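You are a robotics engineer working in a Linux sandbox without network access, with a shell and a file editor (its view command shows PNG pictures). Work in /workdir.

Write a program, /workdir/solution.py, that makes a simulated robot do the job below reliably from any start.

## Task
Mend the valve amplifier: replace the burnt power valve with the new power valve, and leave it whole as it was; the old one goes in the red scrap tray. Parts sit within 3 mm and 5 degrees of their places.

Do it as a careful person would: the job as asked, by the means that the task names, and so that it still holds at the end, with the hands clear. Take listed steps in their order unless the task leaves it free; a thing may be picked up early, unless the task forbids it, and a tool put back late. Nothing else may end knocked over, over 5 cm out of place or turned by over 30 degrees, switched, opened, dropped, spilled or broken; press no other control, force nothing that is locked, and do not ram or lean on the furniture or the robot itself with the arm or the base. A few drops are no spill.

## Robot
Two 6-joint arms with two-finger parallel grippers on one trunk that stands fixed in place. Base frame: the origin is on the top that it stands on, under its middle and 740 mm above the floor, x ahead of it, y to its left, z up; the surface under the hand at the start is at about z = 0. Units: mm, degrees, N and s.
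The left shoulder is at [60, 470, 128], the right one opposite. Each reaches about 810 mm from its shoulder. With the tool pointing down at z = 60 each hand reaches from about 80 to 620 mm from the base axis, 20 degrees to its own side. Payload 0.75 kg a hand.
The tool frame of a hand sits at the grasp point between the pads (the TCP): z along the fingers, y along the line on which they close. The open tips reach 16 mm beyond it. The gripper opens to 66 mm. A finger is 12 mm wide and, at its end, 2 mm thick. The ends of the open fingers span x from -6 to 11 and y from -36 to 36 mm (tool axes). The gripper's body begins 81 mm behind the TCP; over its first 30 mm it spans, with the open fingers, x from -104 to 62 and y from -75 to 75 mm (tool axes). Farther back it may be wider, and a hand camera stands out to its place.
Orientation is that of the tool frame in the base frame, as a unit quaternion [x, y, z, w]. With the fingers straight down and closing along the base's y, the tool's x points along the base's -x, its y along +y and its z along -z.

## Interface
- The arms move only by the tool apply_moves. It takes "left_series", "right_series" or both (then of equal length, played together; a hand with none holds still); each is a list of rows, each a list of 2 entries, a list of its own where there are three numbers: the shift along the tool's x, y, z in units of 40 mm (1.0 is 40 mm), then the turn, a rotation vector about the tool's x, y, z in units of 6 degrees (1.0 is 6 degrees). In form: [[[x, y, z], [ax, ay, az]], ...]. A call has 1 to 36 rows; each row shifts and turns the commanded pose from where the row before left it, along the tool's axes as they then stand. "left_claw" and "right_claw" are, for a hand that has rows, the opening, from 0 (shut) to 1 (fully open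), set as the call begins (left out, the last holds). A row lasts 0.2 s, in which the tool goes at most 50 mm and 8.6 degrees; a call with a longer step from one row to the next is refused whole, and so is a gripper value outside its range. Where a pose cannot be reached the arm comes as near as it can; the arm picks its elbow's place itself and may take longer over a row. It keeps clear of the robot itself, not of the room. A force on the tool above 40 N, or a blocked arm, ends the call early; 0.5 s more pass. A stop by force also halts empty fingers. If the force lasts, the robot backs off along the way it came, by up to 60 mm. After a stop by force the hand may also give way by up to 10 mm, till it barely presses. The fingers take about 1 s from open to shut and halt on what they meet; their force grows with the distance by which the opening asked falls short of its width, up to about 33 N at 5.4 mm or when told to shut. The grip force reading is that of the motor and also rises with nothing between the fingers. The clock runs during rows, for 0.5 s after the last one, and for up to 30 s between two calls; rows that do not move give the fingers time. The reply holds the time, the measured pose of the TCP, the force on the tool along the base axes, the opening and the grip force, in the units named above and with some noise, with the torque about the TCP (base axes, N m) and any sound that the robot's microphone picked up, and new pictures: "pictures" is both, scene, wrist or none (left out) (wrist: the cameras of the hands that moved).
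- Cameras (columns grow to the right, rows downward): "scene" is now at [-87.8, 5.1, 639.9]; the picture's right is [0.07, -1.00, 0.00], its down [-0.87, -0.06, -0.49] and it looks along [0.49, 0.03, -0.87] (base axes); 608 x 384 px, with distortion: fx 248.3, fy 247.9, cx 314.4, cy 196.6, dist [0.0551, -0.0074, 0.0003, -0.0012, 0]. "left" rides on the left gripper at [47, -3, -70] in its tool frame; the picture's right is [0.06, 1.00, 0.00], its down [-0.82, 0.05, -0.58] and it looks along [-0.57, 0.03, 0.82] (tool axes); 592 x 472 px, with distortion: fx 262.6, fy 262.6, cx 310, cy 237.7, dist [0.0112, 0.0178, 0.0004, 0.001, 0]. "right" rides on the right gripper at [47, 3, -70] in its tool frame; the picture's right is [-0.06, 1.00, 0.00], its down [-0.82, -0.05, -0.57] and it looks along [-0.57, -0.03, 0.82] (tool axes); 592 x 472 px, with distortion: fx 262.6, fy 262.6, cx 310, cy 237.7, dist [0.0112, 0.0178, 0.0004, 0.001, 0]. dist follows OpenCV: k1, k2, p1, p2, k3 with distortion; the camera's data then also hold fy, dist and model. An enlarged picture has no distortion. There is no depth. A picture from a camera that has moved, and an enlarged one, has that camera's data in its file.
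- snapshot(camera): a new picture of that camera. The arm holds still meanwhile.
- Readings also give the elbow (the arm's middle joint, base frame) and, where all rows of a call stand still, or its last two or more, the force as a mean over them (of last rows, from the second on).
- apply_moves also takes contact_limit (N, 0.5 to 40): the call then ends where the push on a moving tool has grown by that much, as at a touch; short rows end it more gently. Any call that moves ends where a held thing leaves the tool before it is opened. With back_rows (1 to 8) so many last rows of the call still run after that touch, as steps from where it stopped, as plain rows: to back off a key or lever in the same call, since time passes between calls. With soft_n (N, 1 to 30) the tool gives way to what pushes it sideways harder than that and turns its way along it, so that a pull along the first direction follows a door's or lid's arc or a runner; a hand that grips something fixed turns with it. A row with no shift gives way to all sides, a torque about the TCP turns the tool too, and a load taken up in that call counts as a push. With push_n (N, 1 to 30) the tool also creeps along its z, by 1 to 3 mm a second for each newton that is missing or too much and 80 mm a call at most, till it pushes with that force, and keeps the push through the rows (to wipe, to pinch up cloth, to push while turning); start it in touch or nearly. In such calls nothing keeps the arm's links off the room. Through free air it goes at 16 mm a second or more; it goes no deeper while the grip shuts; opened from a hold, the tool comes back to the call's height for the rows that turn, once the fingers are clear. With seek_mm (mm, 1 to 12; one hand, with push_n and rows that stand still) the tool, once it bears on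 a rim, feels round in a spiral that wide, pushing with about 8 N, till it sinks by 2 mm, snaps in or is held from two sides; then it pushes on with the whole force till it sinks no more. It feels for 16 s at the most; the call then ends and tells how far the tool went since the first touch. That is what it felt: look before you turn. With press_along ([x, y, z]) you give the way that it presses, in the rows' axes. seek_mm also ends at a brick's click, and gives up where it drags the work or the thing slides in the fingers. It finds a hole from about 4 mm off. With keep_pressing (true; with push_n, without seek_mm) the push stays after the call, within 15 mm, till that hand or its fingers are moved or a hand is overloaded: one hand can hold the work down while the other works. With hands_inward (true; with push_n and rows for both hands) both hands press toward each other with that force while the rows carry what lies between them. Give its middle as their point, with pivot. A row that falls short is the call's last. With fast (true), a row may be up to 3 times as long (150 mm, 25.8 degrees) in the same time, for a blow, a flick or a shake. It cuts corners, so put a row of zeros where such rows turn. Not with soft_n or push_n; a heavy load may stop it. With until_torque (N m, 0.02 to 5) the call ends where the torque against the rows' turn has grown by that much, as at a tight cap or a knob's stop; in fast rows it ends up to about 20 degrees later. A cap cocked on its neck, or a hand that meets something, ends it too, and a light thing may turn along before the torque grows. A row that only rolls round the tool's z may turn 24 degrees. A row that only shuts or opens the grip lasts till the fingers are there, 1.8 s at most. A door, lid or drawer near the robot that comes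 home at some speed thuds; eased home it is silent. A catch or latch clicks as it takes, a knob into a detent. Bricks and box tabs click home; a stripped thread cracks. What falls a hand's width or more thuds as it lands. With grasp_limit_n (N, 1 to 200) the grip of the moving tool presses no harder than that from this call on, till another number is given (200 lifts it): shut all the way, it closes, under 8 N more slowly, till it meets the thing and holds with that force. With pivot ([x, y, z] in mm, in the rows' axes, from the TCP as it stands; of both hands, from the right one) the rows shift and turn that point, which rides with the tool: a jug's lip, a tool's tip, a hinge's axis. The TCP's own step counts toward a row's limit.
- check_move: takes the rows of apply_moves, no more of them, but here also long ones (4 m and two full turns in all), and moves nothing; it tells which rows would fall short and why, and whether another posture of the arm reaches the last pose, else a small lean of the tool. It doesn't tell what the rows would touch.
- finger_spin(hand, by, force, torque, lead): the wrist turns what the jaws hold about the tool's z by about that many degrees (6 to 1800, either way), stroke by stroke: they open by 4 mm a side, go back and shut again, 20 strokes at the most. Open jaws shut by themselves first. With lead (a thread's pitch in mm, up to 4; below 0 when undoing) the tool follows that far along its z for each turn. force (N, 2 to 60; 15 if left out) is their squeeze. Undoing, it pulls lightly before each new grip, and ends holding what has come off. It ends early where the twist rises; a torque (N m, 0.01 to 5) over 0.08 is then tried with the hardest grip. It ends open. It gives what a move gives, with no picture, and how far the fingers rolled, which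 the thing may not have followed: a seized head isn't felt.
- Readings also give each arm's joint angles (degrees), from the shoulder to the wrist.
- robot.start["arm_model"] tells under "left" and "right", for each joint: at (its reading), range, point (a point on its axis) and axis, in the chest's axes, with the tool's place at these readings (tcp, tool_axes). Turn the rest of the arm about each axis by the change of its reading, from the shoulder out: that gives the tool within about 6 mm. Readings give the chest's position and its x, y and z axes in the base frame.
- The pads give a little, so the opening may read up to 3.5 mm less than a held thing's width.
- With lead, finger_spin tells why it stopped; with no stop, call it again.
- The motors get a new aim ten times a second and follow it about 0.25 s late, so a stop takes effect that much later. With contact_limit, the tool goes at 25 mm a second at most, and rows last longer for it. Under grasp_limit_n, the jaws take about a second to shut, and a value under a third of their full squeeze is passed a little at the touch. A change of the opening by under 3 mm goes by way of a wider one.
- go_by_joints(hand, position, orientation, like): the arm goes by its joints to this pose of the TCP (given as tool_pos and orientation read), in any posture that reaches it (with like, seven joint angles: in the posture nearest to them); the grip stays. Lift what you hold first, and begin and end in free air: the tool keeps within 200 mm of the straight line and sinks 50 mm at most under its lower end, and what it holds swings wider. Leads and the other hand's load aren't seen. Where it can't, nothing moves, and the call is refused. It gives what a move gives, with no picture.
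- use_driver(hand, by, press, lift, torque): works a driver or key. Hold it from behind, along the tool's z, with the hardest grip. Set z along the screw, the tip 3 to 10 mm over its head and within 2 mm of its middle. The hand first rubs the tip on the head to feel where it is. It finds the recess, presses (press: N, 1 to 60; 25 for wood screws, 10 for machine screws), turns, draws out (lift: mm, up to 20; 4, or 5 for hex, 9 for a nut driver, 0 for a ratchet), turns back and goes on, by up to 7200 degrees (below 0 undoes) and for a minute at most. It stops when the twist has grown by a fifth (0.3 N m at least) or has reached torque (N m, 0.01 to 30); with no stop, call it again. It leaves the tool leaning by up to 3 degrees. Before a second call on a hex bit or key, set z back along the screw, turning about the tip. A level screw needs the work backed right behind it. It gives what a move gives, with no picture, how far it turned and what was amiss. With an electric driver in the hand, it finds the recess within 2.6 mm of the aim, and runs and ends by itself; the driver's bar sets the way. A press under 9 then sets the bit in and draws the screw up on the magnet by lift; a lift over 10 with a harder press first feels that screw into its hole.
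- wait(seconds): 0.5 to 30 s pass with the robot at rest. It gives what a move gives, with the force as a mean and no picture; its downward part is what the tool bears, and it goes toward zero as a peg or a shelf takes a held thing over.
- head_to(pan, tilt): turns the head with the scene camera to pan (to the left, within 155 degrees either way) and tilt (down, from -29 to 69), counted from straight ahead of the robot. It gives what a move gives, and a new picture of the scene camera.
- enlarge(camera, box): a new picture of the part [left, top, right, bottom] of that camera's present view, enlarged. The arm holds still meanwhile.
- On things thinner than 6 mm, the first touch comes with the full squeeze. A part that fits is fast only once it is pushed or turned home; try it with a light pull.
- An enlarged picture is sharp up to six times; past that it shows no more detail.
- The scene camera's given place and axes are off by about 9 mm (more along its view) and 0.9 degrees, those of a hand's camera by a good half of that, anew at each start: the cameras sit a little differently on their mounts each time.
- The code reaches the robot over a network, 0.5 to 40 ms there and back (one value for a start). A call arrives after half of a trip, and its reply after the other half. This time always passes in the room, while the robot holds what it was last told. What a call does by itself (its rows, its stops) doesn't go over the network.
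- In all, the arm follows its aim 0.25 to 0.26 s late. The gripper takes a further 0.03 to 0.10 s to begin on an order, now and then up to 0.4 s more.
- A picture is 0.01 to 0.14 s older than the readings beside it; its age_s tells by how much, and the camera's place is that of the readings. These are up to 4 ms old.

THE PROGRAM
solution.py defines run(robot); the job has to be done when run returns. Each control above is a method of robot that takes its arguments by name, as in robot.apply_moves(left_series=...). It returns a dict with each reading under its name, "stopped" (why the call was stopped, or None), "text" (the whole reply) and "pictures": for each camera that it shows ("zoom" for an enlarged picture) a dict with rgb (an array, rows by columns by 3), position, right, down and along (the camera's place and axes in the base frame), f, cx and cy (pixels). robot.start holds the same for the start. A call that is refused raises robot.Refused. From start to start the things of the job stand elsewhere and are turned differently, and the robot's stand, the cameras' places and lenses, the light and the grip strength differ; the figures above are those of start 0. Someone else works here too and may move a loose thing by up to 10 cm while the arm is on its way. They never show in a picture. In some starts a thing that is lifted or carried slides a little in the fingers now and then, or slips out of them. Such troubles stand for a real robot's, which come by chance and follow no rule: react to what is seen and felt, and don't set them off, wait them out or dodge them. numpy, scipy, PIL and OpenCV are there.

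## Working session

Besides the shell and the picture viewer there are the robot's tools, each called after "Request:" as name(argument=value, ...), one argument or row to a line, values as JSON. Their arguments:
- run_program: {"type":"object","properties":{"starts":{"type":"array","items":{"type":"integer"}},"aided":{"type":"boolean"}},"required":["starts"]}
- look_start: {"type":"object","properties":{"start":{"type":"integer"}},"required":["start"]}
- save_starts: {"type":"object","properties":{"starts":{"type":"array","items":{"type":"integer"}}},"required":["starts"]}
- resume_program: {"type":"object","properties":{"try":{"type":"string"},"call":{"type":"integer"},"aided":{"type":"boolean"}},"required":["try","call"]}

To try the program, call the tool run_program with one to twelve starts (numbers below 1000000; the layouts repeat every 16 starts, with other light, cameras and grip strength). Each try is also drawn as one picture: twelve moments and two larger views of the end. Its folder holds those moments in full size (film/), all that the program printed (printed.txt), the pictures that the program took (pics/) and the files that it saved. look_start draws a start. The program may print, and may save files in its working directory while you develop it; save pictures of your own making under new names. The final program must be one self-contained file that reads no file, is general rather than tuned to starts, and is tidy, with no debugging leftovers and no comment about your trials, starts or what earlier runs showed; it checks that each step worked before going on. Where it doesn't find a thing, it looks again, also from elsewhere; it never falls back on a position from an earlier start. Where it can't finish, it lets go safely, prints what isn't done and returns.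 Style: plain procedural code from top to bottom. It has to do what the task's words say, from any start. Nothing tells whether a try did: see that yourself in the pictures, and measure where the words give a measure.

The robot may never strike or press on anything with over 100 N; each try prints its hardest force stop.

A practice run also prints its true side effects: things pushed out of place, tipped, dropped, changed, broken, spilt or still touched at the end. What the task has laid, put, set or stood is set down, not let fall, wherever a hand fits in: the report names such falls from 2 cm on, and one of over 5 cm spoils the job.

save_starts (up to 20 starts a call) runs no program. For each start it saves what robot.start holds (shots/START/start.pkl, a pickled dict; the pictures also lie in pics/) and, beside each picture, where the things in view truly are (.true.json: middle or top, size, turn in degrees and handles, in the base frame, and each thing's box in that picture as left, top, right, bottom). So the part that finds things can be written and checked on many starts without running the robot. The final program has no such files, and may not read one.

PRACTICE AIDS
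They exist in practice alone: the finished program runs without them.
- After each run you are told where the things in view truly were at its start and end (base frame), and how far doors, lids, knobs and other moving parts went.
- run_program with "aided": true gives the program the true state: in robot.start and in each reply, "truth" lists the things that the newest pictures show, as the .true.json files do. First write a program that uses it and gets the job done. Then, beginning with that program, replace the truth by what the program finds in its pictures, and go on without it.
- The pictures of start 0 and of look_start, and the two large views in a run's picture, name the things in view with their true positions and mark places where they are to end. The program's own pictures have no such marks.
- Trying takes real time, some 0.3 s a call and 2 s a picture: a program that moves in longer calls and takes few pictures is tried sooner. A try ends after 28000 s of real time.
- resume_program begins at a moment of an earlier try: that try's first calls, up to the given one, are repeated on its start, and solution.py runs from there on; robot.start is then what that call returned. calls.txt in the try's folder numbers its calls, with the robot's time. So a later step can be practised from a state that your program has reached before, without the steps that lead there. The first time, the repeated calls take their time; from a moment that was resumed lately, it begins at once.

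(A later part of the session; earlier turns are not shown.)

```bash
cd /workdir && ls && cat mk.sh && wc -l *.py && cat vis.py vis2.py
```

```text
arm.py
ba.py
base.py
cal.py
dv.py
e1.py
e2.py
e3.py
e4.py
e4s.py
e5.py
e6.py
e7.py
job.py
kin.py
lg.sh
lib.py
m1.pkl
m1.py
m2.py
m3.py
m4.py
m5.py
m6.py
m7.py
m8.py
mk.sh
mont.py
old
parts.py
pics
rec.py
rp.py
runs
shots
solution.py
start0
stripe.py
t1.py
t2.py
t3.py
t4.py
v
vis.py
vis2.py
cd /workdir
cat vis.py vis2.py parts.py stripe.py arm.py cal.py job.py rec.py > solution.py
cp solution.py lib.py
python3 -c "import lib"
   230 arm.py
    71 ba.py
    55 base.py
   151 cal.py
    56 dv.py
    19 e1.py
    19 e2.py
    22 e3.py
    64 e4.py
    40 e4s.py
    37 e5.py
    22 e6.py
    12 e7.py
   388 job.py
    20 kin.py
  1182 lib.py
    38 m1.py
    30 m2.py
    20 m3.py
    40 m4.py
    18 m5.py
    26 m6.py
    29 m7.py
     8 m8.py
    13 mont.py
    68 parts.py
    29 rec.py
    41 rp.py
  1182 solution.py
    21 stripe.py
    12 t1.py
    13 t2.py
    11 t3.py
     3 t4.py
   216 vis.py
    79 vis2.py
  4285 total
import itertools
import cv2
import numpy as np
from scipy.ndimage import maximum_filter1d, uniform_filter1d
from scipy.spatial import ConvexHull
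from scipy.spatial.transform import Rotation


# ---------------------------------------------------------------- poses

def frame(position=(0, 0, 0), turn=(0, 0, 0)):
    """A 4 x 4 pose from a position (mm) and a rotation vector (degrees) or matrix."""
    pose = np.eye(4)
    pose[:3, 3] = position
    pose[:3, :3] = turn if np.ndim(turn) == 2 else cv2.Rodrigues(np.radians(turn))[0]
    return pose


def gap(a, b):
    """Shift (mm) and turn (degrees) from pose a to pose b, in their common axes."""
    turn = Rotation.from_matrix(b[:3, :3] @ a[:3, :3].T).as_rotvec(degrees=True)
    return np.r_[b[:3, 3] - a[:3, 3], turn]


def nudged(pose, step):
    """The pose shifted, and turned about its own origin, by a step as gap() gives it."""
    return frame(pose[:3, 3] + step[:3], frame(turn=step[3:])[:3, :3] @ pose[:3, :3])


def raised(pose, height):
    return frame((0, 0, height)) @ pose


def turned(z=0, y=0, x=0):
    """A turn about z, then about the new y, then about the new x."""
    return frame(turn=(0, 0, z)) @ frame(turn=(0, y, 0)) @ frame(turn=(x, 0, 0))


def heading(vector):
    return np.degrees(np.arctan2(vector[1], vector[0]))


def wrapped(degrees):
    return (degrees + 180) % 360 - 180


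def carried(pose, points):
    return np.asarray(points, float) @ pose[:3, :3].T + pose[:3, 3]


def unit(v):
    v = np.asarray(v, float)
    return v / np.maximum(norm(v, axis=-1, keepdims=True), 1e-9)


inv, norm = np.linalg.inv, np.linalg.norm

# ---------------------------------------------------------------- shapes

BLACK, GREY, CREAM, WHITE = (45, 43, 40), (150, 148, 138), (225, 215, 180), (205, 200, 190)
RED, BROWN, WOOD, MIRROR = (150, 35, 30), (100, 65, 35), (175, 125, 60), (75, 72, 66)


def solid(points, colour, traced=True):
    """A convex solid. Without a colour it only hides things; untraced, its outline is not used."""
    points = np.array(points, float)
    hull = ConvexHull(points)
    faces = hull.equations
    edges = [(corners[k - 1], corners[k - 2], i, j)
             for i, corners in enumerate(hull.simplices) for k, j in enumerate(hull.neighbors[i])
             if j > i and faces[i, :3] @ faces[j, :3] < 0.99999]
    triangles = points[hull.simplices]
    areas = np.cumsum(norm(np.cross(triangles[:, 1] - triangles[:, 0], triangles[:, 2] - triangles[:, 0]), axis=1) / 2)
    triangles = triangles[np.searchsorted(areas, np.arange(0, areas[-1], 60))]
    skin = np.einsum('nk,nkc->nc', np.random.default_rng(0).dirichlet([0.4] * 3, len(triangles)), triangles)
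    middle = (points.min(0) + points.max(0)) / 2
    return dict(points=points, skin=np.vstack([skin, points[::len(points) // 20 + 1]]), faces=faces,
                planes=np.unique(faces.round(6), axis=0), edges=np.array(edges),
                colour=np.array(colour or (np.nan,) * 3, float), traced=traced and colour is not None,
                middle=middle, radius=norm(points - middle, axis=1).max())


def block(xs, ys, zs, colour, rounding=0, traced=True):
    points = []
    for sides in itertools.product((0, 1), repeat=3):
        corner = np.array([sorted(span)[side] for span, side in zip((xs, ys, zs), sides)], float)
        outward = 2 * np.array(sides) - 1
        ways = [w for w in itertools.product((0, 0.414, 1), repeat=3) if max(w) == 1 and min(w) != 0.414]
        points += [corner + outward * rounding * (unit(w) - 1) for w in ways] if rounding else [corner]
    return solid(points, colour, traced)


def lathe(profile, colour, at=(0, 0, 0), traced=True):
    """A solid of revolution about z from (radius, height) pairs."""
    angles = np.radians(np.arange(0, 360, 10))
    return solid([np.add(at, (r * np.cos(a), r * np.sin(a), z)) for r, z in profile for a in angles], colour, traced)


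def placed(solids, pose):
    return [dict(solid(carried(pose, part['points']), None), colour=part['colour'], traced=part['traced'])
            for part in solids]


def masked(solids):
    return [dict(part, colour=np.full(3, np.nan), traced=False) for part in solids]


# ---------------------------------------------------------------- fitting shapes to pictures

def camera_pose(picture):
    axes = np.c_[picture['right'], picture['down'], picture['along']]
    return frame(picture['position'], Rotation.from_matrix(axes).as_matrix())


def view_of(picture, pose):
    """A picture with the pose that its camera is taken to have."""
    return dict(rgb=picture['rgb'].astype(np.float32), pose=pose, dist=np.array(picture.get('dist', [0.0] * 5)),
                f=np.array([picture['f'], picture.get('fy', picture['f'])]), c=np.array([picture['cx'], picture['cy']]))


def pixels(view, points):
    local = (np.asarray(points, float) - view['pose'][:3, 3]) @ view['pose'][:3, :3]
    x, y = np.moveaxis(np.clip(local[..., :2] / np.maximum(local[..., 2:], 1), -2, 2), -1, 0)
    k1, k2, p1, p2, k3 = view['dist']
    r = x * x + y * y
    grow = 1 + r * (k1 + r * (k2 + r * k3))
    bent = [x * grow + 2 * p1 * x * y + p2 * (r + 2 * x * x), y * grow + p1 * (r + 2 * y * y) + 2 * p2 * x * y]
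    return np.stack(bent, -1) * view['f'] + view['c']


def rays(view, spots):
    flat = (np.asarray(spots, float).reshape(-1, 1, 2) - view['c']) / view['f']
    flat = cv2.undistortPoints(flat, np.eye(3), view['dist'])[:, 0]
    return unit(np.c_[flat, np.ones(len(flat))] @ view['pose'][:3, :3].T)


def in_picture(view, spots, margin=3):
    return ((spots > margin) & (spots < np.array(view['rgb'].shape[1::-1]) - 1 - margin)).all(-1)


def sample(image, spots):
    """Image values at an array of pixel places."""
    grid = np.float32(spots).reshape(-1, spots.shape[-2], 2)
    values = cv2.remap(image, grid, None, cv2.INTER_LINEAR, borderMode=cv2.BORDER_REPLICATE)
    return values.reshape(spots.shape[:-1] + image.shape[2:])


def cast(bodies, eye, ways):
    """Distance and colour of what each ray meets first; bodies are (solids, pose) pairs."""
    depth, colour = np.full(len(ways), np.inf), np.tile(np.array(GREY, float), (len(ways), 1))
    for solids, pose in bodies:
        start, local = carried(inv(pose), eye), ways @ pose[:3, :3]
        for part in solids:
            toward = part['middle'] - start
            near = np.flatnonzero(toward @ toward - (local @ toward) ** 2 < part['radius'] ** 2)
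            slope = local[near] @ part['planes'][:, :3].T + 1e-12
            reach = -(part['planes'][:, :3] @ start + part['planes'][:, 3]) / slope
            enter, leave = np.where(slope < 0, reach, 0).max(1), np.where(slope > 0, reach, np.inf).min(1)
            hit = (enter < leave) & (enter < depth[near])
            depth[near[hit]], colour[near[hit]] = enter[hit], part['colour']
    return depth, colour


def outline(view, solids, pose, others=(), spacing=5):
    """Points on the visible outline (body axes), the outward normals in the picture and the colour steps there."""
    eye = view['pose'][:3, 3]
    start = carried(inv(pose), eye)
    points, normals, colours, tags = [], [], [], []
    for index, part in enumerate(solids):
        if not part['traced']:
            continue
        facing = part['faces'][:, :3] @ start + part['faces'][:, 3] > 0
        rim = part['edges'][facing[part['edges'][:, 2]] != facing[part['edges'][:, 3]]]
        a, b = part['points'][rim[:, 0]], part['points'][rim[:, 1]]
        lengths = norm(unit(a - start) - unit(b - start), axis=1) * view['f'][0] + 1e-9
        along = np.arange(spacing / 2, lengths.sum(), spacing)
        edge = np.searchsorted(np.cumsum(lengths), along)
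        share = (np.cumsum(lengths)[edge] - along) / lengths[edge]
        outward = unit(np.cross(a - start, b - start))
        outward *= np.sign(outward @ (start - part['points'].mean(0)))[:, None]
        points.append(a[edge] + (b - a)[edge] * share[:, None])
        normals.append(outward[edge])
        colours.append(np.tile(part['colour'], (len(edge), 1)))
        tags.append(np.c_[np.full(len(edge), index), rim[edge, :2], share])  #DEV
    points, normals, colours = np.vstack(points), np.vstack(normals) @ pose[:3, :3].T, np.vstack(colours)
    keep = in_picture(view, pixels(view, carried(pose, points)))
    points, normals, colours = points[keep], normals[keep], colours[keep]
    tags = np.vstack(tags)[keep]  #DEV
    sight = carried(pose, points) - eye
    distance = norm(sight, axis=1)
    pixel = normals * distance[:, None] / view['f'][0]
    depth, behind = cast([(solids, pose), *others], eye, unit(np.vstack([sight + k * pixel for k in (-2, 0.3, 2)])))
    depth, behind = depth.reshape(3, -1), behind.reshape(3, -1, 3)
    step = behind[1] - colours
    keep = (depth[1] > distance - 1.5) & (norm(step, axis=1) > 60)
    keep &= (norm(behind[0] - colours, axis=1) < 1) & (norm(behind[2] - behind[1], axis=1) < 60)
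    across = unit(pixels(view, eye + sight + np.cross(unit(sight), pixel)) - pixels(view, eye + sight))
    outline.tags = tags[keep]  #DEV
    return points[keep], np.c_[across[:, 1], -across[:, 0]][keep], unit(step[keep])


def find_edges(view, spots, normals, steps, reach):
    """For each spot: how far along its normal the matching edge lies (pixels), and how clear it is (0 to 1)."""
    offsets = np.arange(-reach - 1.5, reach + 1.6, 0.5)
    lines = spots[:, None] + normals[:, None] * offsets[:, None]
    sideways = (normals[:, ::-1] * (1, -1))[:, None]
    profile = sum(sample(view['rgb'], lines + k * sideways) for k in (-1.2, 0, 1.2)) / 3
    rise = np.einsum('nkc,nc->nk', profile[:, 4:] - profile[:, :-4], steps)
    clear = np.clip(rise / (0.4 * profile[:, 2:-2].mean(2) + 10), 0, 1)[:, 1:-1]
    clear *= (rise[:, 1:-1] >= rise[:, :-2]) & (rise[:, 1:-1] > rise[:, 2:]) & (clear > 0.2)
    offsets = offsets[3:-3]
    best = np.argmax(clear / (1 + (offsets / reach) ** 2), 1)
    rows = np.arange(len(best))
    before, at, after = (rise[rows, best + k] for k in range(3))
    fine = np.clip((after - before) / np.maximum(2 * at - before - after, 1e-6), -1, 1) / 4
    return offsets[best] + fine, clear[rows, best]


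def fit(sightings, pose, spread, reaches=(10, 7, 5, 3, 2, 2), expected=None):
    """Moves a body until its outline lies on the edges of all sightings (view, solids, other bodies).

    spread is how far it may lie from the expected pose (mm along and degrees about its own axes).
    Returns the pose, the share of the outline that matches in each view, and the pose's covariance."""
    expected = pose if expected is None else expected
    axes = np.kron(np.eye(2), expected[:3, :3])
    stiffness = axes / np.square(spread) @ axes.T
    for reach in reaches:
        slopes, offsets, clarity = [], [], []
        for view, solids, others in sightings:
            points, normals, steps = outline(view, solids, pose, others)
            spots = pixels(view, carried(pose, points))
            moved = [pixels(view, carried(nudged(pose, d), points)) for d in np.eye(6) * 0.01]
            slopes.append(((moved - spots) * normals).sum(2).T / 0.01)
            found = find_edges(view, spots, normals, steps, reach) if len(points) else np.zeros((2, 0))
            offsets.append(found[0])
            clarity.append(found[1])
        a, b, step = np.vstack(slopes), np.hstack(offsets), np.zeros(6)
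        for width in reach * np.array([1, 0.7, 0.5, 0.3, 0.25]):
            weighted = a.T * 0.2 * np.hstack(clarity) / (1 + ((b - a @ step) / width) ** 2) ** 2
            covariance = inv(weighted @ a + stiffness)
            step = covariance @ (weighted @ b + stiffness @ gap(pose, expected))
        pose = nudged(pose, step)
    match = [np.sum((abs(b - a @ step) < 1.2) & (c > 0)) / max(len(b), 25) for a, b, c in zip(slopes, offsets, clarity)]
    return pose, np.array(match), covariance


def edge_map(view, blur):
    """Gradients of the blurred logarithmic picture: rows by columns by colour, along x and along y."""
    soft = cv2.GaussianBlur(np.log(view['rgb'] + 20), (0, 0), blur)
    return [np.gradient(soft, axis=axis) * blur for axis in (1, 0)]


def rate(view, edges, solids, pose, changes, others=(), count=120):
    """How well the outline lies on edges after each of many changes (4 x 4, base axes) of the pose."""
    points, normals, steps = outline(view, solids, pose, others, 3)
    if len(points) < 8:
        return np.zeros(len(changes))
    some = slice(None, None, len(points) // count + 1)
    spots = pixels(view, carried(pose, points[some]) @ changes[:, :3, :3].transpose(0, 2, 1) + changes[:, None, :3, 3])
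    rise = sum((sample(edges[k], spots) * steps[some]).sum(2) * normals[some, k] for k in (0, 1))
    return (np.tanh(5 * rise) * in_picture(view, spots)).mean(1)


def search(view, solids, others, guesses, changes, spread, blur, tries=4):
    """Tries every change of every guessed pose, fits the most promising ones and returns the best fit."""
    edges = edge_map(view, blur)
    rating = np.array([rate(view, edges, solids, guess, changes, others) for guess in guesses])
    corners = np.vstack([part['points'][::9] for part in solids])
    tried, fits = [], []
    for index in np.argsort(-rating, axis=None)[:400]:
        pose = changes[index % len(changes)] @ guesses[index // len(changes)]
        spots = pixels(view, carried(pose, corners))
        if len(fits) < tries and all(np.median(norm(spots - old, axis=1)) > 2.5 * blur for old in tried):
            tried.append(spots)
            fits.append(fit([(view, solids, others)], pose, spread, (3 * blur, 2 * blur, blur + 1, 3, 2, 2)))
    return max(fits, key=lambda result: result[1][0])


def shifts(extent, step):
    ticks = np.arange(-extent, extent + 0.01, step)
    return np.array([frame((x, y, 0), np.eye(3)) for x in ticks for y in ticks])


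def slides(tool):
    """The ways in which a thing may have slid between the pads."""
    pads = tool @ frame((0, 0, 8))
    steps = itertools.product(np.arange(-9, 10, 1.5), np.arange(-9, 22, 3), np.arange(-18, 19, 2))
    return pads @ np.array([frame((x, 0, z), (0, turn, 0)) for x, z, turn in steps]) @ inv(pads)


def swings(view, extent):
    """Turns about a camera, for when it does not look quite where it is taken to."""
    ticks = np.arange(-extent, extent + 0.01, 0.75)
    turns = Rotation.from_rotvec(list(itertools.product(ticks, ticks, ticks[::3])), degrees=True).as_matrix()
    return view['pose'] @ np.array([frame(turn=turn) for turn in turns]) @ inv(view['pose'])
```

```bash
cd /workdir && cat parts.py stripe.py arm.py
```

```text
# ---------------------------------------------------------------- the things, each in its own axes (mm)

def cage_solids():
    parts = [block((-94, 94), (-6, 6), (92, 93.6), BLACK), block((-22, 22), (-6, 6), (93.6, 112), CREAM, 3.4)]
    for s in (-1, 1):
        parts.append(block((92.8 * s, 95 * s), (-28, 28), (0, 93.6), BLACK))
        parts.append(block((-94, 94), (14.5 * s, 17.5 * s), (92, 93.6), BLACK))
        parts += [block((-94, 94), (25.5 * s, 28 * s), zs, BLACK) for zs in ((0, 7.3), (86.6, 93.6))]
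        parts += [block((x - 1.2, x + 1.2), (25.7 * s, 28 * s), (3, 90), BLACK)
                  for x in (-75, -45, -30, -15, 15, 30, 45, 75)]
    return parts


def valve_solids(height, base, glass, dome):
    """From the tip of the spigot up; the white stripe faces -y."""
    cap = [(14 * np.cos(a), height - 14.5 * (1 - np.sin(a))) for a in np.radians([0, 15, 30, 45, 60, 75, 88])]
    return [lathe([(15.95, 14.1), (15.95, 33.2), (15, 34.2)], base), lathe([(14, 34.2), cap[0]], glass),
            lathe(cap, dome), lathe([(4.5, 0), (10, 3), (10, 14)], None)]


def amplifier_solids():
    parts = [block((-150, 150), (-85, 85), (0, 62), GREY, traced=False),
             block((-146.5, 146.5), (-85.3, -85), (10.7, 56.7), CREAM),
             block((-134.9, -55.3), (28.8, 57.1), (62, 133.6), BLACK),
             block((-126.6, -63.5), (11.2, 74.7), (68, 127.6), BLACK, 8.4),
             block((74.3, 135.7), (31.5, 54.3), (62, 116.5), BLACK),
             block((80.7, 129.4), (17.2, 68.6), (67.6, 110.8), BLACK, 8.4),
             lathe([(18, 62), (18, 128)], None, (8, 42, 0))]
    parts += [block((84 * s, 93 * s), (-71, -19), (62, 72), None) for s in (-1, 1)]
    parts += [solid([(x + dx, y, z) for dx, y in ((0, -62), (3.9, -69.9), (-3.9, -69.9)) for z in (62, 62.2)], WHITE)
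              for x in (-60, 0, 60)]
    parts.append(lathe([(15, 62), (15, 66)], CREAM, (0, -45.1, 0)))
    parts += [lathe([(1.6, 66), (1.6, 66.1)], BLACK, (8.74 * np.cos(a), 8.74 * np.sin(a) - 45.1, 0))
              for a in np.radians(np.arange(22.5, 360, 45))]
    parts += placed(valve_solids(78.8, RED, None, MIRROR), frame((-60, -45.1, 52)))
    return parts + placed(valve_solids(87, BROWN, None, MIRROR), frame((60, -45.1, 52)))


def tray_solids():
    corners = [(np.array([63 * np.sign(np.cos(a)), 48 * np.sign(np.sin(a))]), np.array([np.cos(a), np.sin(a)]))
               for a in np.radians([quarter + k for quarter in range(0, 360, 90) for k in (0.1, 45, 89.9)])]
    ribs = [[(*middle + r * outward, z) for r, z in ((8, 0), (12, 30), (9, 30), (5, 0))] for middle, outward in corners]
    return [solid(ribs[k - 1] + ribs[k], RED) for k in range(12)] + [block((-68, 68), (-53, 53), (0, 4), RED, traced=False)]


def finger_solids(width):
    tip = [(-2, -0.5, 16), (7.8, -0.5, 16), (-2, 1.1, 16), (7.8, 1.1, 16),
           (-18, 4, -26), (15.9, 4, -26), (-18, 18, -26), (15.9, 20.3, -26)]
    root = [(x, y, z) for xs, ys, z in [((-19, 20), (2, 22), -25), ((-30, 31), (4, 28), -45), ((-24, 24), (5, 28), -76)]
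            for x in xs for y in ys]
    return [solid([(x, s * (y + width / 2), z) for x, y, z in points], colour)
            for s in (-1, 1) for points, colour in ((tip, BLACK), (root, None))]


SHAPES = {'amplifier': amplifier_solids(), 'cage': cage_solids(), 'tray': tray_solids(),
          'burnt valve': valve_solids(95.9, BLACK, BROWN, BROWN), 'new valve': valve_solids(95, BLACK, None, MIRROR),
          'holder': [block((-45, 45), (-40, 40), (0, 23), WOOD), lathe([(11.3, 23), (11.3, 23.1)], BROWN)]}
GRIPPER = [block(xs, (-half, half), zs, None) for xs, half, zs in [
    ((-24, 24), 77, (-100, -74)), ((20, 64), 11, (-95, -72)), ((-42, 32), 28, (-135, -86)),
    ((-116, -40), 25, (-140, -97)), ((-30, 30), 30, (-225, -135))]]
LINK = [block((-35, 35), (-35, 35), (-20, 310), None)]
TRUNK = [block((-40, 40), (-40, 40), (0, 20), None),
         solid([(x - 0.25 * z, y, z) for x in (-20, 20) for y in (-20, 20) for z in (0, 480)], None),
         *[lathe([(110, 0), (110, 40), (65, 130), (50, 170)], None, (60, y, 0)) for y in (-470, 470)]]
SEATS = {'cage': frame((0, -45, 62)), 'burnt valve': frame((0, -45.1, 52)), 'new valve': frame((0, -45.1, 52))}
WHOLE = [part for name in ('amplifier', 'cage', 'burnt valve') for part in placed(SHAPES[name], SEATS.get(name, frame()))]


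def stripe_turn(view, pose, others):
    """How far the valve is turned from this pose by its white stripe (degrees), and how clearly the stripe shows."""
    turns = np.arange(0, 360, 0.5)
    ring = np.c_[np.sin(np.radians(turns)), -np.cos(np.radians(turns)), 0 * turns]
    levels = [(16.2, z) for z in (17, 20, 23, 26, 29, 32)] + [(15.5, 34.0)] * 2
    points = carried(pose, [ring * r + (0, 0, z) for r, z in levels])
    sight = (points - view['pose'][:3, 3]).reshape(-1, 3)
    depth = cast([(SHAPES['new valve'], pose), *others], view['pose'][:3, 3], unit(sight))[0]
    spots = pixels(view, points)
    shown = (depth > norm(sight, axis=1) - 0.1).reshape(len(levels), -1) & in_picture(view, spots)
    light = uniform_filter1d(sample(view['rgb'], spots).min(2), 7, mode='wrap')
    shown &= np.roll(shown, 18, 1) & np.roll(shown, -18, 1)
    beside = np.maximum(np.roll(light, 18, 1), np.roll(light, -18, 1))
    ridge = (np.clip((light - beside) / (light + 10), 0, 1) * shown).sum(0)
    near = (np.argmax(ridge) + np.arange(-20, 21)) % len(turns)
    profile = (light[:, near] * shown[:, near[20], None]).sum(0)
    profile = np.clip((profile - profile.min()) / (np.ptp(profile) + 1e-6), 0.3, 0.7) - 0.3
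    turn = turns[near[20]] + profile @ np.arange(-10, 10.1, 0.5) / (profile.sum() + 1e-6)
    return wrapped(turn), ridge.max()


# ---------------------------------------------------------------- the arm's geometry

JOINTS = [0, 1, 3, 4, 5, 6]
LOWEST, HIGHEST = np.array([-165, -90, 30, -160, 20, -165]), np.array([165, 66, 160, 160, 121, 165])
FAULT_SPREAD = np.array([1.2, 0.8, 0.8, 3, 3, 3,  # offsets of the joints (degrees)
                         8, 8, 3,  # shift of the arm's foot (mm)
                         1.5, 0.5, 1.5, 0.3, 0.3, 0.3])  # shift and turn of the camera on the hand


def kinematics(hand, angles):
    """Tool pose as the motors tell it, its change for a degree of each joint, and the joints' places."""
    model, pose, axes, points = hand['model'], frame(hand['chest']), [], []
    for joint, angle in zip(JOINTS, angles):
        axis, point = unit(model['axis'][joint]), np.array(model['point'][joint])
        axes.append(pose[:3, :3] @ axis)
        points.append(carried(pose, point))
        pose = pose @ frame(point, axis * (angle - model['at'][joint])) @ frame(-point, np.eye(3))
    pose = pose @ hand['first tool']
    return pose, np.c_[np.radians(np.cross(axes, pose[:3, 3] - points)), axes].T, np.array(points)


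def refined(hand, angles, pose, damping=0.01):
    now, slopes, _ = kinematics(hand, angles)
    return angles + np.linalg.solve(slopes.T @ slopes + damping * np.eye(6), slopes.T @ gap(now, pose))


def tool_pose(hand, angles=None, fault=None):
    """Where the tool truly is."""
    fault = hand['fault'] if fault is None else fault
    return frame(fault[6:9]) @ kinematics(hand, (hand['angles'] if angles is None else angles) + fault[:6])[0]


def eye_pose(hand, angles, fault):
    return tool_pose(hand, angles, fault) @ nudged(hand['mount'], fault[9:])


def posture(hand, pose):
    """The joint readings at which the tool truly has this pose; the elbow comes out straight if it is too far."""
    model, pose = hand['model'], frame(-hand['fault'][6:9]) @ pose
    shoulder, elbow, wrist = np.array(model['point'])[[1, 3, 5]]
    upper, fore = norm(elbow - shoulder), norm(wrist - elbow)
    x, y, z = (np.array([wrist, carried(pose @ inv(hand['first tool']), wrist) - hand['chest']]) - shoulder).T
    bend = np.arccos(np.clip((x * x + y * y + z * z - upper ** 2 - fore ** 2) / (2 * upper * fore), -1, 1))
    rise = np.arctan2(z, np.hypot(x, y)) + np.arctan2(fore * np.sin(bend), upper + fore * np.cos(bend))
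    change = np.diff(np.degrees([model['axis'][0][2] * np.arctan2(y, x), -rise, bend]))[:, 0]
    angles = np.r_[np.array(model['at'])[JOINTS[:3]] + change, 0, 0, 0]
    straight, slopes, _ = kinematics(hand, angles)
    signs = np.sign((slopes[3:, 3:] * straight[:3, [2, 1, 2]]).sum(0))
    turn = straight[:3, :3].T @ pose[:3, :3]
    angles[3:] = (signs[0] * heading(signs[1] * turn[:, 2]), np.degrees(np.arccos(np.clip(turn[2, 2], -1, 1))),
                  signs[2] * heading(signs[1] * turn[2, :2] * (-1, 1)))
    return (refined(hand, angles, pose) if bend[1] > 0.1 else angles) - hand['fault'][:6]


def in_range(angles, slack=0):
    return bool(np.all((angles > LOWEST - slack) & (angles < HIGHEST + slack)))


# ---------------------------------------------------------------- what stands where

def pose_of(world, name):
    for hand in world['hands']:
        if hand['load'] == name:
            return tool_pose(hand) @ hand['hold']
    return world['poses'][name]


def bodies(world, but=(), eye=None):
    """Everything that may show in a picture of that hand's camera, or else of the scene camera."""
    found = [(SHAPES[name], pose_of(world, name)) for name in world['poses'] if name not in but] + [(TRUNK, frame())]
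    for hand in world['hands']:
        found.append((masked(hand['fingers']) + ([] if hand is eye else GRIPPER), tool_pose(hand)))
        _, slopes, points = kinematics(hand, hand['angles'] + hand['fault'][:6])
        for a, b in (points[[1, 2]], points[[2, 4]]):
            found.append((LINK, frame(a, np.c_[np.cross(slopes[3:, 2], unit(b - a)), slopes[3:, 2], unit(b - a)])))
    return found


def clearance(world, hand, angles, skin, but=()):
    """How near (mm, 40 at most) the forearm and these points of the tool come to the table and all that stands on it."""
    _, _, joints = kinematics(hand, angles)
    forearm = np.linspace(joints[2], joints[4], 12)[:, None] + 35 * np.r_[np.eye(3), -np.eye(3)]
    points = np.vstack([carried(tool_pose(hand, angles), skin), *forearm])
    least = min(40, points[:, 2].min())
    standing = [(SHAPES[name], pose) for name, pose in world['poses'].items() if name not in but]
    for solids, pose in standing + [(TRUNK, frame())]:
        local = carried(inv(pose), points)
        for part in solids:
            near = local[np.square(local - part['middle']).sum(1) < (part['radius'] + max(least, 0)) ** 2]
            if len(near):
                least = min(least, (near @ part['planes'][:, :3].T + part['planes'][:, 3]).max(1).min())
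    return least


def skin_of(solids):
    return np.vstack([part['skin'] for part in solids])


def laden_skin(hand):
    load = [carried(hand['hold'], skin_of(SHAPES[hand['load']]))] if hand['load'] else []
    return np.vstack([skin_of(hand['fingers'] + GRIPPER), *load])


def reaches(world, hand, poses, skin, but=(), room=6):
    """Whether the tool can go through these poses in one posture of the arm, with room around it."""
    path = []
    for pose in poses:
        path.append(posture(hand, pose))
        if not in_range(path[-1]) or abs(path[-1] - path[0]).max() > 70:
            return False
    return all(clearance(world, hand, angles, skin, but) > room for angles in path)


# ---------------------------------------------------------------- moving

FRICTION = np.array([0.32, 0.72, 0.42, 0.08, 0.12, 0.2])  # half the dead band of each joint, degrees
SAG = 0.15  # degrees that a joint hangs back for each mm by which a degree of it lifts the tool


def take_reading(hand, reply, lost=False):
    side = hand['side']
    read = frame(reply[side + '_tool_pos'], Rotation.from_quat(reply[side + '_orientation']).as_matrix())
    hand['angles'] = refined(hand, np.array(reply[side + '_joint angles'])[JOINTS], read, 4)
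    hand['width'] = reply[side + '_gripper_width']
    hand['fingers'] = finger_solids(hand['width'])
    hand['push'] = reply[side + '_contact_force'][2]
    if lost:
        hand['command'] = held_up(hand, hand['angles'])


def held_up(hand, angles):
    return angles + SAG * kinematics(hand, angles)[1][2]


def between(a, b, mm, degrees):
    step = gap(a, b)
    count = int(np.ceil(max(norm(step[:3]) / mm, norm(step[3:]) / degrees, 1e-6)))
    return [nudged(a, step * k / count) for k in range(1, count + 1)]


def send(robot, hand, commands, **options):
    """Plays commanded joint angles as rows. Returns the last reply, with the text of all."""
    last, rows, text = kinematics(hand, hand['command'])[0], [], ''
    for angles in commands:
        for pose in between(last, kinematics(hand, angles)[0], 40, 8):
            step = gap(np.eye(4), inv(last) @ pose)
            rows.append([(step[:3] / 40).tolist(), (step[3:] / 6).tolist()])
            last = pose
    hand['command'] = commands[-1]
    for first in range(0, len(rows), 36):
        reply = robot.apply_moves(**{hand['side'] + '_series': rows[first:first + 36]}, **options)
        text += reply['text']
        short = reply['stopped'] or ('out of reach' in text and 'out of reach')
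        take_reading(hand, reply, lost=bool(short))
        if hand['load'] and hand['width'] < hand['load width'] - 5:
            name, hand['load'] = hand['load'], None
            raise RuntimeError(f'the {name} slipped out of the fingers')
        if short:
            raise RuntimeError(f"the {hand['side']} arm stopped short ({short})")
    return dict(reply, text=text)


def follow(robot, hand, path, touching=False):
    """Goes through joint angles, leading each joint by its friction and letting go of that lead at the end."""
    lead, commands = np.zeros(6), []
    for before, angles in zip([hand['angles'], *path], path):
        lead = np.clip(lead + 10 * (angles - before), -FRICTION, FRICTION)
        commands.append(held_up(hand, angles) + lead)
    reply = send(robot, hand, commands + commands[-1:] * 3 + [commands[-1] - lead])
    if not touching:
        hand['command'] = hand['command'] + 0.5 * np.clip(hand['angles'] - path[-1], -1, 1)
    return reply


def glide(robot, hand, pose, step=10, touching=False):
    """Takes the tool straight to a pose."""
    path = [posture(hand, stop) for stop in between(tool_pose(hand), pose, step, 4)]
    if not in_range(path[-1], slack=6) or abs(np.diff([hand['angles'], *path], axis=0)).max() > 30:
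        raise RuntimeError(f"the {hand['side']} arm cannot reach its goal")
    return follow(robot, hand, path, touching)


def settle(robot, hand, pose):
    """Glides to a pose in free air and corrects until the tool is close to it."""
    for _ in range(5):
        glide(robot, hand, pose)
        miss = gap(pose, tool_pose(hand))
        if norm(miss[:2]) < 0.9 and abs(miss[2]) < 1.5:
            break
    note('settle', _, miss)  #DEV


def travel(robot, world, hand, pose):
    """Takes the tool to a pose by the joints, lifting the arm at the shoulder over whatever is in the way."""
    goal, shoulder = posture(hand, pose), np.eye(6)[1]
    if not in_range(goal, slack=6):
        raise RuntimeError(f"the {hand['side']} arm cannot reach its goal")
    skin = laden_skin(hand)
    path = np.linspace(hand['angles'], goal, int((abs(goal - hand['angles']) / (3, 3, 4, 6, 6, 6)).max()) + 2)
    lifts = [next((lift for lift in range(0, 60, 2)
                   if clearance(world, hand, angles - lift * shoulder, skin, [hand['load']]) > 20), None)
             for angles in path]
    if None in lifts:
        raise RuntimeError(f"the {hand['side']} arm has no free way")
    lifts = maximum_filter1d(lifts, 5)
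    lifts = np.minimum(np.maximum.accumulate(lifts), np.maximum.accumulate(lifts[::-1])[::-1])
    follow(robot, hand, [*(path - np.outer(lifts, shoulder)), goal])
    note('travel', hand['side'], pose[:3, 3], goal.round(), lifts[[0, len(lifts) // 2, -1]], gap(pose, tool_pose(hand))[:3])  #DEV


def rise_clear(robot, world, hand):
    """Lifts the tool straight up until nothing is near it or its load."""
    poses = [raised(tool_pose(hand), z) for z in range(10, 131, 10)]
    poses = [pose for pose in poses if in_range(posture(hand, pose), slack=5)]
    for pose in poses:
        if pose is poses[-1] or clearance(world, hand, posture(hand, pose), laden_skin(hand), [hand['load']]) > 15:
            glide(robot, hand, pose, 6)
            break


def grip(robot, hand, opening):
    send(robot, hand, [hand['command']] * 5, **{hand['side'] + '_claw': opening / 66})


def park(robot, world, hand, place=(330, 400)):
    pose = frame((place[0], np.copysign(place[1], hand['shoulder'][1]), 290), (0, 180, 0))
    if norm(gap(pose, tool_pose(hand))) > 30:
        travel(robot, world, hand, pose)
```

```bash
cd /workdir && cat cal.py rec.py
```

```text
# ---------------------------------------------------------------- looking

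def around(solids, pose, margin):
    return np.vstack([carried(pose, skin_of(solids)) + margin * way for way in np.r_[np.eye(3), -np.eye(3)]])


def look_around(robot, world, pan=0):
    picture = robot.head_to(pan=pan, tilt=65)['pictures']['scene']
    world['overview'] = view_of(picture, camera_pose(picture) @ world['head fault'])
    return world['overview']


def scene_view(robot, world, points):
    """An enlarged picture of the scene camera that holds these points."""
    size = np.array(world['overview']['rgb'].shape[1::-1])
    spots = np.clip(pixels(world['overview'], points), 0, size)
    half = size / 2 * np.clip((np.ptp(spots, axis=0) / size).max(), 1 / 6, 1)
    middle = np.clip((spots.min(0) + spots.max(0)) / 2, half, size - half)
    box = np.round(np.r_[middle - half, middle + half]).astype(int).tolist()
    picture = robot.enlarge(camera='scene', box=box)['pictures']['zoom']
    return view_of(picture, camera_pose(picture) @ world['head fault'])


def hand_view(robot, hand):
    picture = send(robot, hand, [hand['command']], pictures='wrist')['pictures'][hand['side']]
    return view_of(picture, eye_pose(hand, hand['angles'], hand['fault']))


def learn(hand):
    """Fits the hand's faults to all its sightings of the amplifier; the newest counts most."""
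    for _ in range(2):
        fault, normal = hand['fault'], np.diag(FAULT_SPREAD ** -2)
        pull = -normal @ fault
        for age, (angles, seen, truly, covariance) in enumerate(hand['fixes'][::-1]):
            misses = np.array([gap(truly, eye_pose(hand, angles, fault + d) @ seen) for d in np.eye(16, 15) * 0.01])
            slopes = (misses[:15] - misses[15]).T / 0.01
            play = np.array([0.03, 0.04, 0.04, 0.1, 0.1, 0.1, 0.3, 0.3, 0.3]) * (1 if age else 0.25)
            weight = inv(4 * covariance + slopes[:, :9] * play ** 2 @ slopes[:, :9].T)
            normal, pull = normal + slopes.T @ weight @ slopes, pull - slopes.T @ weight @ misses[15]
        hand['fault'] = fault + np.linalg.solve(normal, pull)


def take_bearings(robot, world, hand, solids=SHAPES['amplifier'], but=('amplifier',), doubt=3):
    """A picture of the hand's camera; where it shows the amplifier, that tells where the hand truly is."""
    view, amplifier = hand_view(robot, hand), world['poses']['amplifier']
    seen, match, covariance = search(view, solids, bodies(world, but, hand), [amplifier], swings(view, doubt),
                                     (20, 20, 20, 5, 5, 5), 2)
    note('fix', match, gap(view['pose'], amplifier @ inv(seen) @ view['pose']), np.sqrt(np.diag(covariance))[[0, 3]])  #DEV
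    if match[0] > 0.6 and np.trace(covariance[3:, 3:]) < 12:
        hand['fixes'].append((hand['angles'], inv(view['pose']) @ seen, amplifier, covariance))
        learn(hand)
    return dict(view, pose=eye_pose(hand, hand['angles'], hand['fault']))


# ---------------------------------------------------------------- finding things

STANDING, LYING = (15, 15, 0.5, 0.2, 0.2, 10), (1, 15, 15, 10, 1, 0.01)
ON_ITS_SIDE = frame((-48, 0, 16.5), (0, 91.5, 0))


def ways_to_rest(name):
    """Poses in which a thing may rest around the origin, in groups with the spread that goes with them."""
    if 'valve' in name:
        return [([frame()], (*STANDING[:5], 0.01)), ([turned(a) @ ON_ITS_SIDE for a in range(0, 360, 12)], LYING)]
    return [([turned(a) for a in range(0, 180, 6)], STANDING)]


def colour_fits(view, name, pose, others):
    """Whether the thing is as much redder than grey as it should be."""
    points = carried(pose, skin_of(SHAPES[name]))
    ways, eye = unit(points - view['pose'][:3, 3]), view['pose'][:3, 3]
    spots = pixels(view, points[cast(others, eye, ways)[0] > norm(points - eye, axis=1)])
    if len(spots) < 10:
        return False
    red, _, blue = np.median(sample(view['rgb'], spots), 0) + 10
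    note('colour', name, red / blue)  #DEV
    return red / blue > 1.5 if name in ('tray', 'holder', 'burnt valve') else red / blue < 1.6


def spot(robot, world, name, places, extent, view=None):
    """Seeks a thing within extent of some places, then makes sure of it in a close-up."""
    solids, others, found = SHAPES[name], bodies(world, [name]), []
    view = view or scene_view(robot, world, around(solids, frame(places[0]), extent + 30))
    pixel = norm(places[0] - view['pose'][:3, 3]) / view['f'][0]
    for poses, spread in ways_to_rest(name):
        guesses = [frame(place) @ pose for place in places for pose in poses]
        pose, match, _ = search(view, solids, others, guesses, shifts(extent, max(3, 1.5 * pixel)), spread,
                                np.clip(2 / pixel, 1, 4), tries=6)
        note('spot', name, match, pose[:3, 3])  #DEV
        if match[0] > (0.2 if pixel > 2 else 0.45):
            close = scene_view(robot, world, around(solids, pose, 20))
            pose, match, _ = search(close, solids, others, [pose], shifts(min(extent, 15), 1.5), spread, 3, tries=2)
            note('close', name, match, pose[:3, 3], tru(name))  #DEV
            if match[0] > 0.58 and colour_fits(close, name, pose, others):
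                found.append((match[0], pose))
                if match[0] > 0.85:
                    break
    if found:
        world['poses'][name] = max(found, key=lambda item: item[0])[1]
    return bool(found)


def ledges(world, name):
    """The patches above the table (middle and extent) on which a valve may have come to rest."""
    patches = [('holder', (0, 0, 9), 3), ('tray', (0, 0, 4), 55), ('amplifier', (-75, -20, 62), 80),
               ('amplifier', (75, -20, 62), 80), ('holder', (0, 0, 23), 35)] * ('valve' in name)
    return [(carried(world['poses'][under], middle), extent) for under, middle, extent in patches if under in world['poses']]


def find(robot, world, name):
    """Finds a loose thing: near its last place, then anywhere, then again with the head and the arms elsewhere."""
    tiles = np.array([(x, y, 0) for x in (160, -40, 360, 560) for y in (-200, 200, 0, -400, 400)])
    if name in world['poses']:
        last = carried(world['poses'][name], skin_of(SHAPES[name]).mean(0)) * (1, 1, 0)
        tiles = tiles[np.argsort(norm(tiles - last, axis=1))]
        near = [(place, extent) for place, extent in ledges(world, name) if norm((place - last)[:2]) < extent + 30]
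        if any(spot(robot, world, name, [place], extent) for place, extent in near + [(last, 110)]):
            return
    for pan, parking in ((0, (330, 400)), (-12, (300, 560))):
        for hand in world['hands']:
            if not hand['load']:
                park(robot, world, hand, parking)
        if spot(robot, world, name, tiles, 100, look_around(robot, world, pan)):
            return
        if any(spot(robot, world, name, [place], extent) for place, extent in ledges(world, name) + [(t, 105) for t in tiles]):
            return
    raise RuntimeError(f'the {name} is nowhere to be seen')


def bare_places(robot, world, start, keep_off):
    """Poses on bare table for a thing up to the cage's size: near the start pose, little turned, off the named things."""
    view = look_around(robot, world)
    grid = np.moveaxis(np.mgrid[-100:760:10, -700:701:10, 0:1], 0, -1)[:, :, 0].astype(float)
    points, spots, eye = grid.reshape(-1, 3), pixels(view, grid), view['pose'][:3, 3]
    light = sample(np.log(cv2.GaussianBlur(view['rgb'], (0, 0), 1) + 10), spots)
    light -= np.median(light[10:65, 25:-25].reshape(-1, 3), 0)
    bare = (np.ptp(light, axis=2) < 0.15) & (abs(light.mean(2)) < 0.45) & in_picture(view, spots)
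    bare &= sample(np.hypot(*edge_map(view, 1)).mean(2), spots) < 0.05
    bare &= np.isinf(cast(bodies(world), eye, unit(points - eye))[0]).reshape(bare.shape)
    room = 10 * cv2.distanceTransform(np.pad(np.uint8(bare), 1), cv2.DIST_L2, 5)[1:-1, 1:-1]
    cost = norm(points - start[:3, 3], axis=1)
    cost += sum(2 * np.maximum(0, 230 - norm(points - world['poses'][name][:3, 3], axis=1)) for name in keep_off)
    places = []
    for turn in range(-90, 91, 15):
        pose = turned(heading(start[:, 0]) + turn)
        least = np.min([sample(room, (grid + x * pose[:3, 0] - points[0])[..., 1::-1] / 10) for x in (-70, 0, 70)], 0).ravel()
        rating = cost + 6 * np.maximum(0, 85 - least) + abs(turn)
        places += [(rating[i], frame(points[i]) @ pose) for i in np.flatnonzero(least > 55)[::5]]
    return [pose for _, pose in sorted(places, key=lambda item: item[0])[:400]]


# DEV recorder
import pickle as _pk, time as _tm
class _Rec:
    def __init__(s,robot):
        s.r=robot; s.Refused=robot.Refused; s.start=robot.start; s.n=0; s.put('start',{},robot.start)
    def put(s,n,k,o):
        o=dict(o)
        if o.get('pictures'): o['pictures']={c:dict(p,rgb=cv2.imencode('.png',p['rgb'])[1]) for c,p in o['pictures'].items()}
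        with open('log.pkl','ab') as f: _pk.dump((n,k,o),f)
    def __getattr__(s,n):
        def f(**k):
            o=getattr(s.r,n)(**k); s.n+=1; _N[0]=s.n
            if o.get('truth'): TRUTH.update({('tray' if 'tray' in t['name'] else t['name'].split()[0]):t for t in o['truth'] if 'centre' in t and 'size' in t})
            s.put(n,k,o)
            odd=[l for l in o.get('text','').split('\n') if n not in('enlarge','snapshot') and not l.startswith(('time_s','left_','right_','chest','head pan','left joints allow','right joints allow'))]
            if odd or o.get('stopped'): note('  !',n,o.get('stopped'),odd)
            return o
        return f
_N=[0];TRUTH={}
def note(*a):
    with np.printoptions(precision=2,suppress=True,linewidth=250), open('out.txt','a') as f:
        print(_N[0],*[round(float(x),2) if isinstance(x,(float,np.floating)) else x for x in a],file=f)
def tru(k): 
    t=TRUTH.get({'amplifier':'grey','cage':'black','holder':'wooden'}.get(k,k.split()[0])); return ('T',[int(c) for c in t['centre']],int(t['yaw']),t['tilt']) if t else ''
_run=run
def run(robot):
    return _run(_Rec(robot))
```

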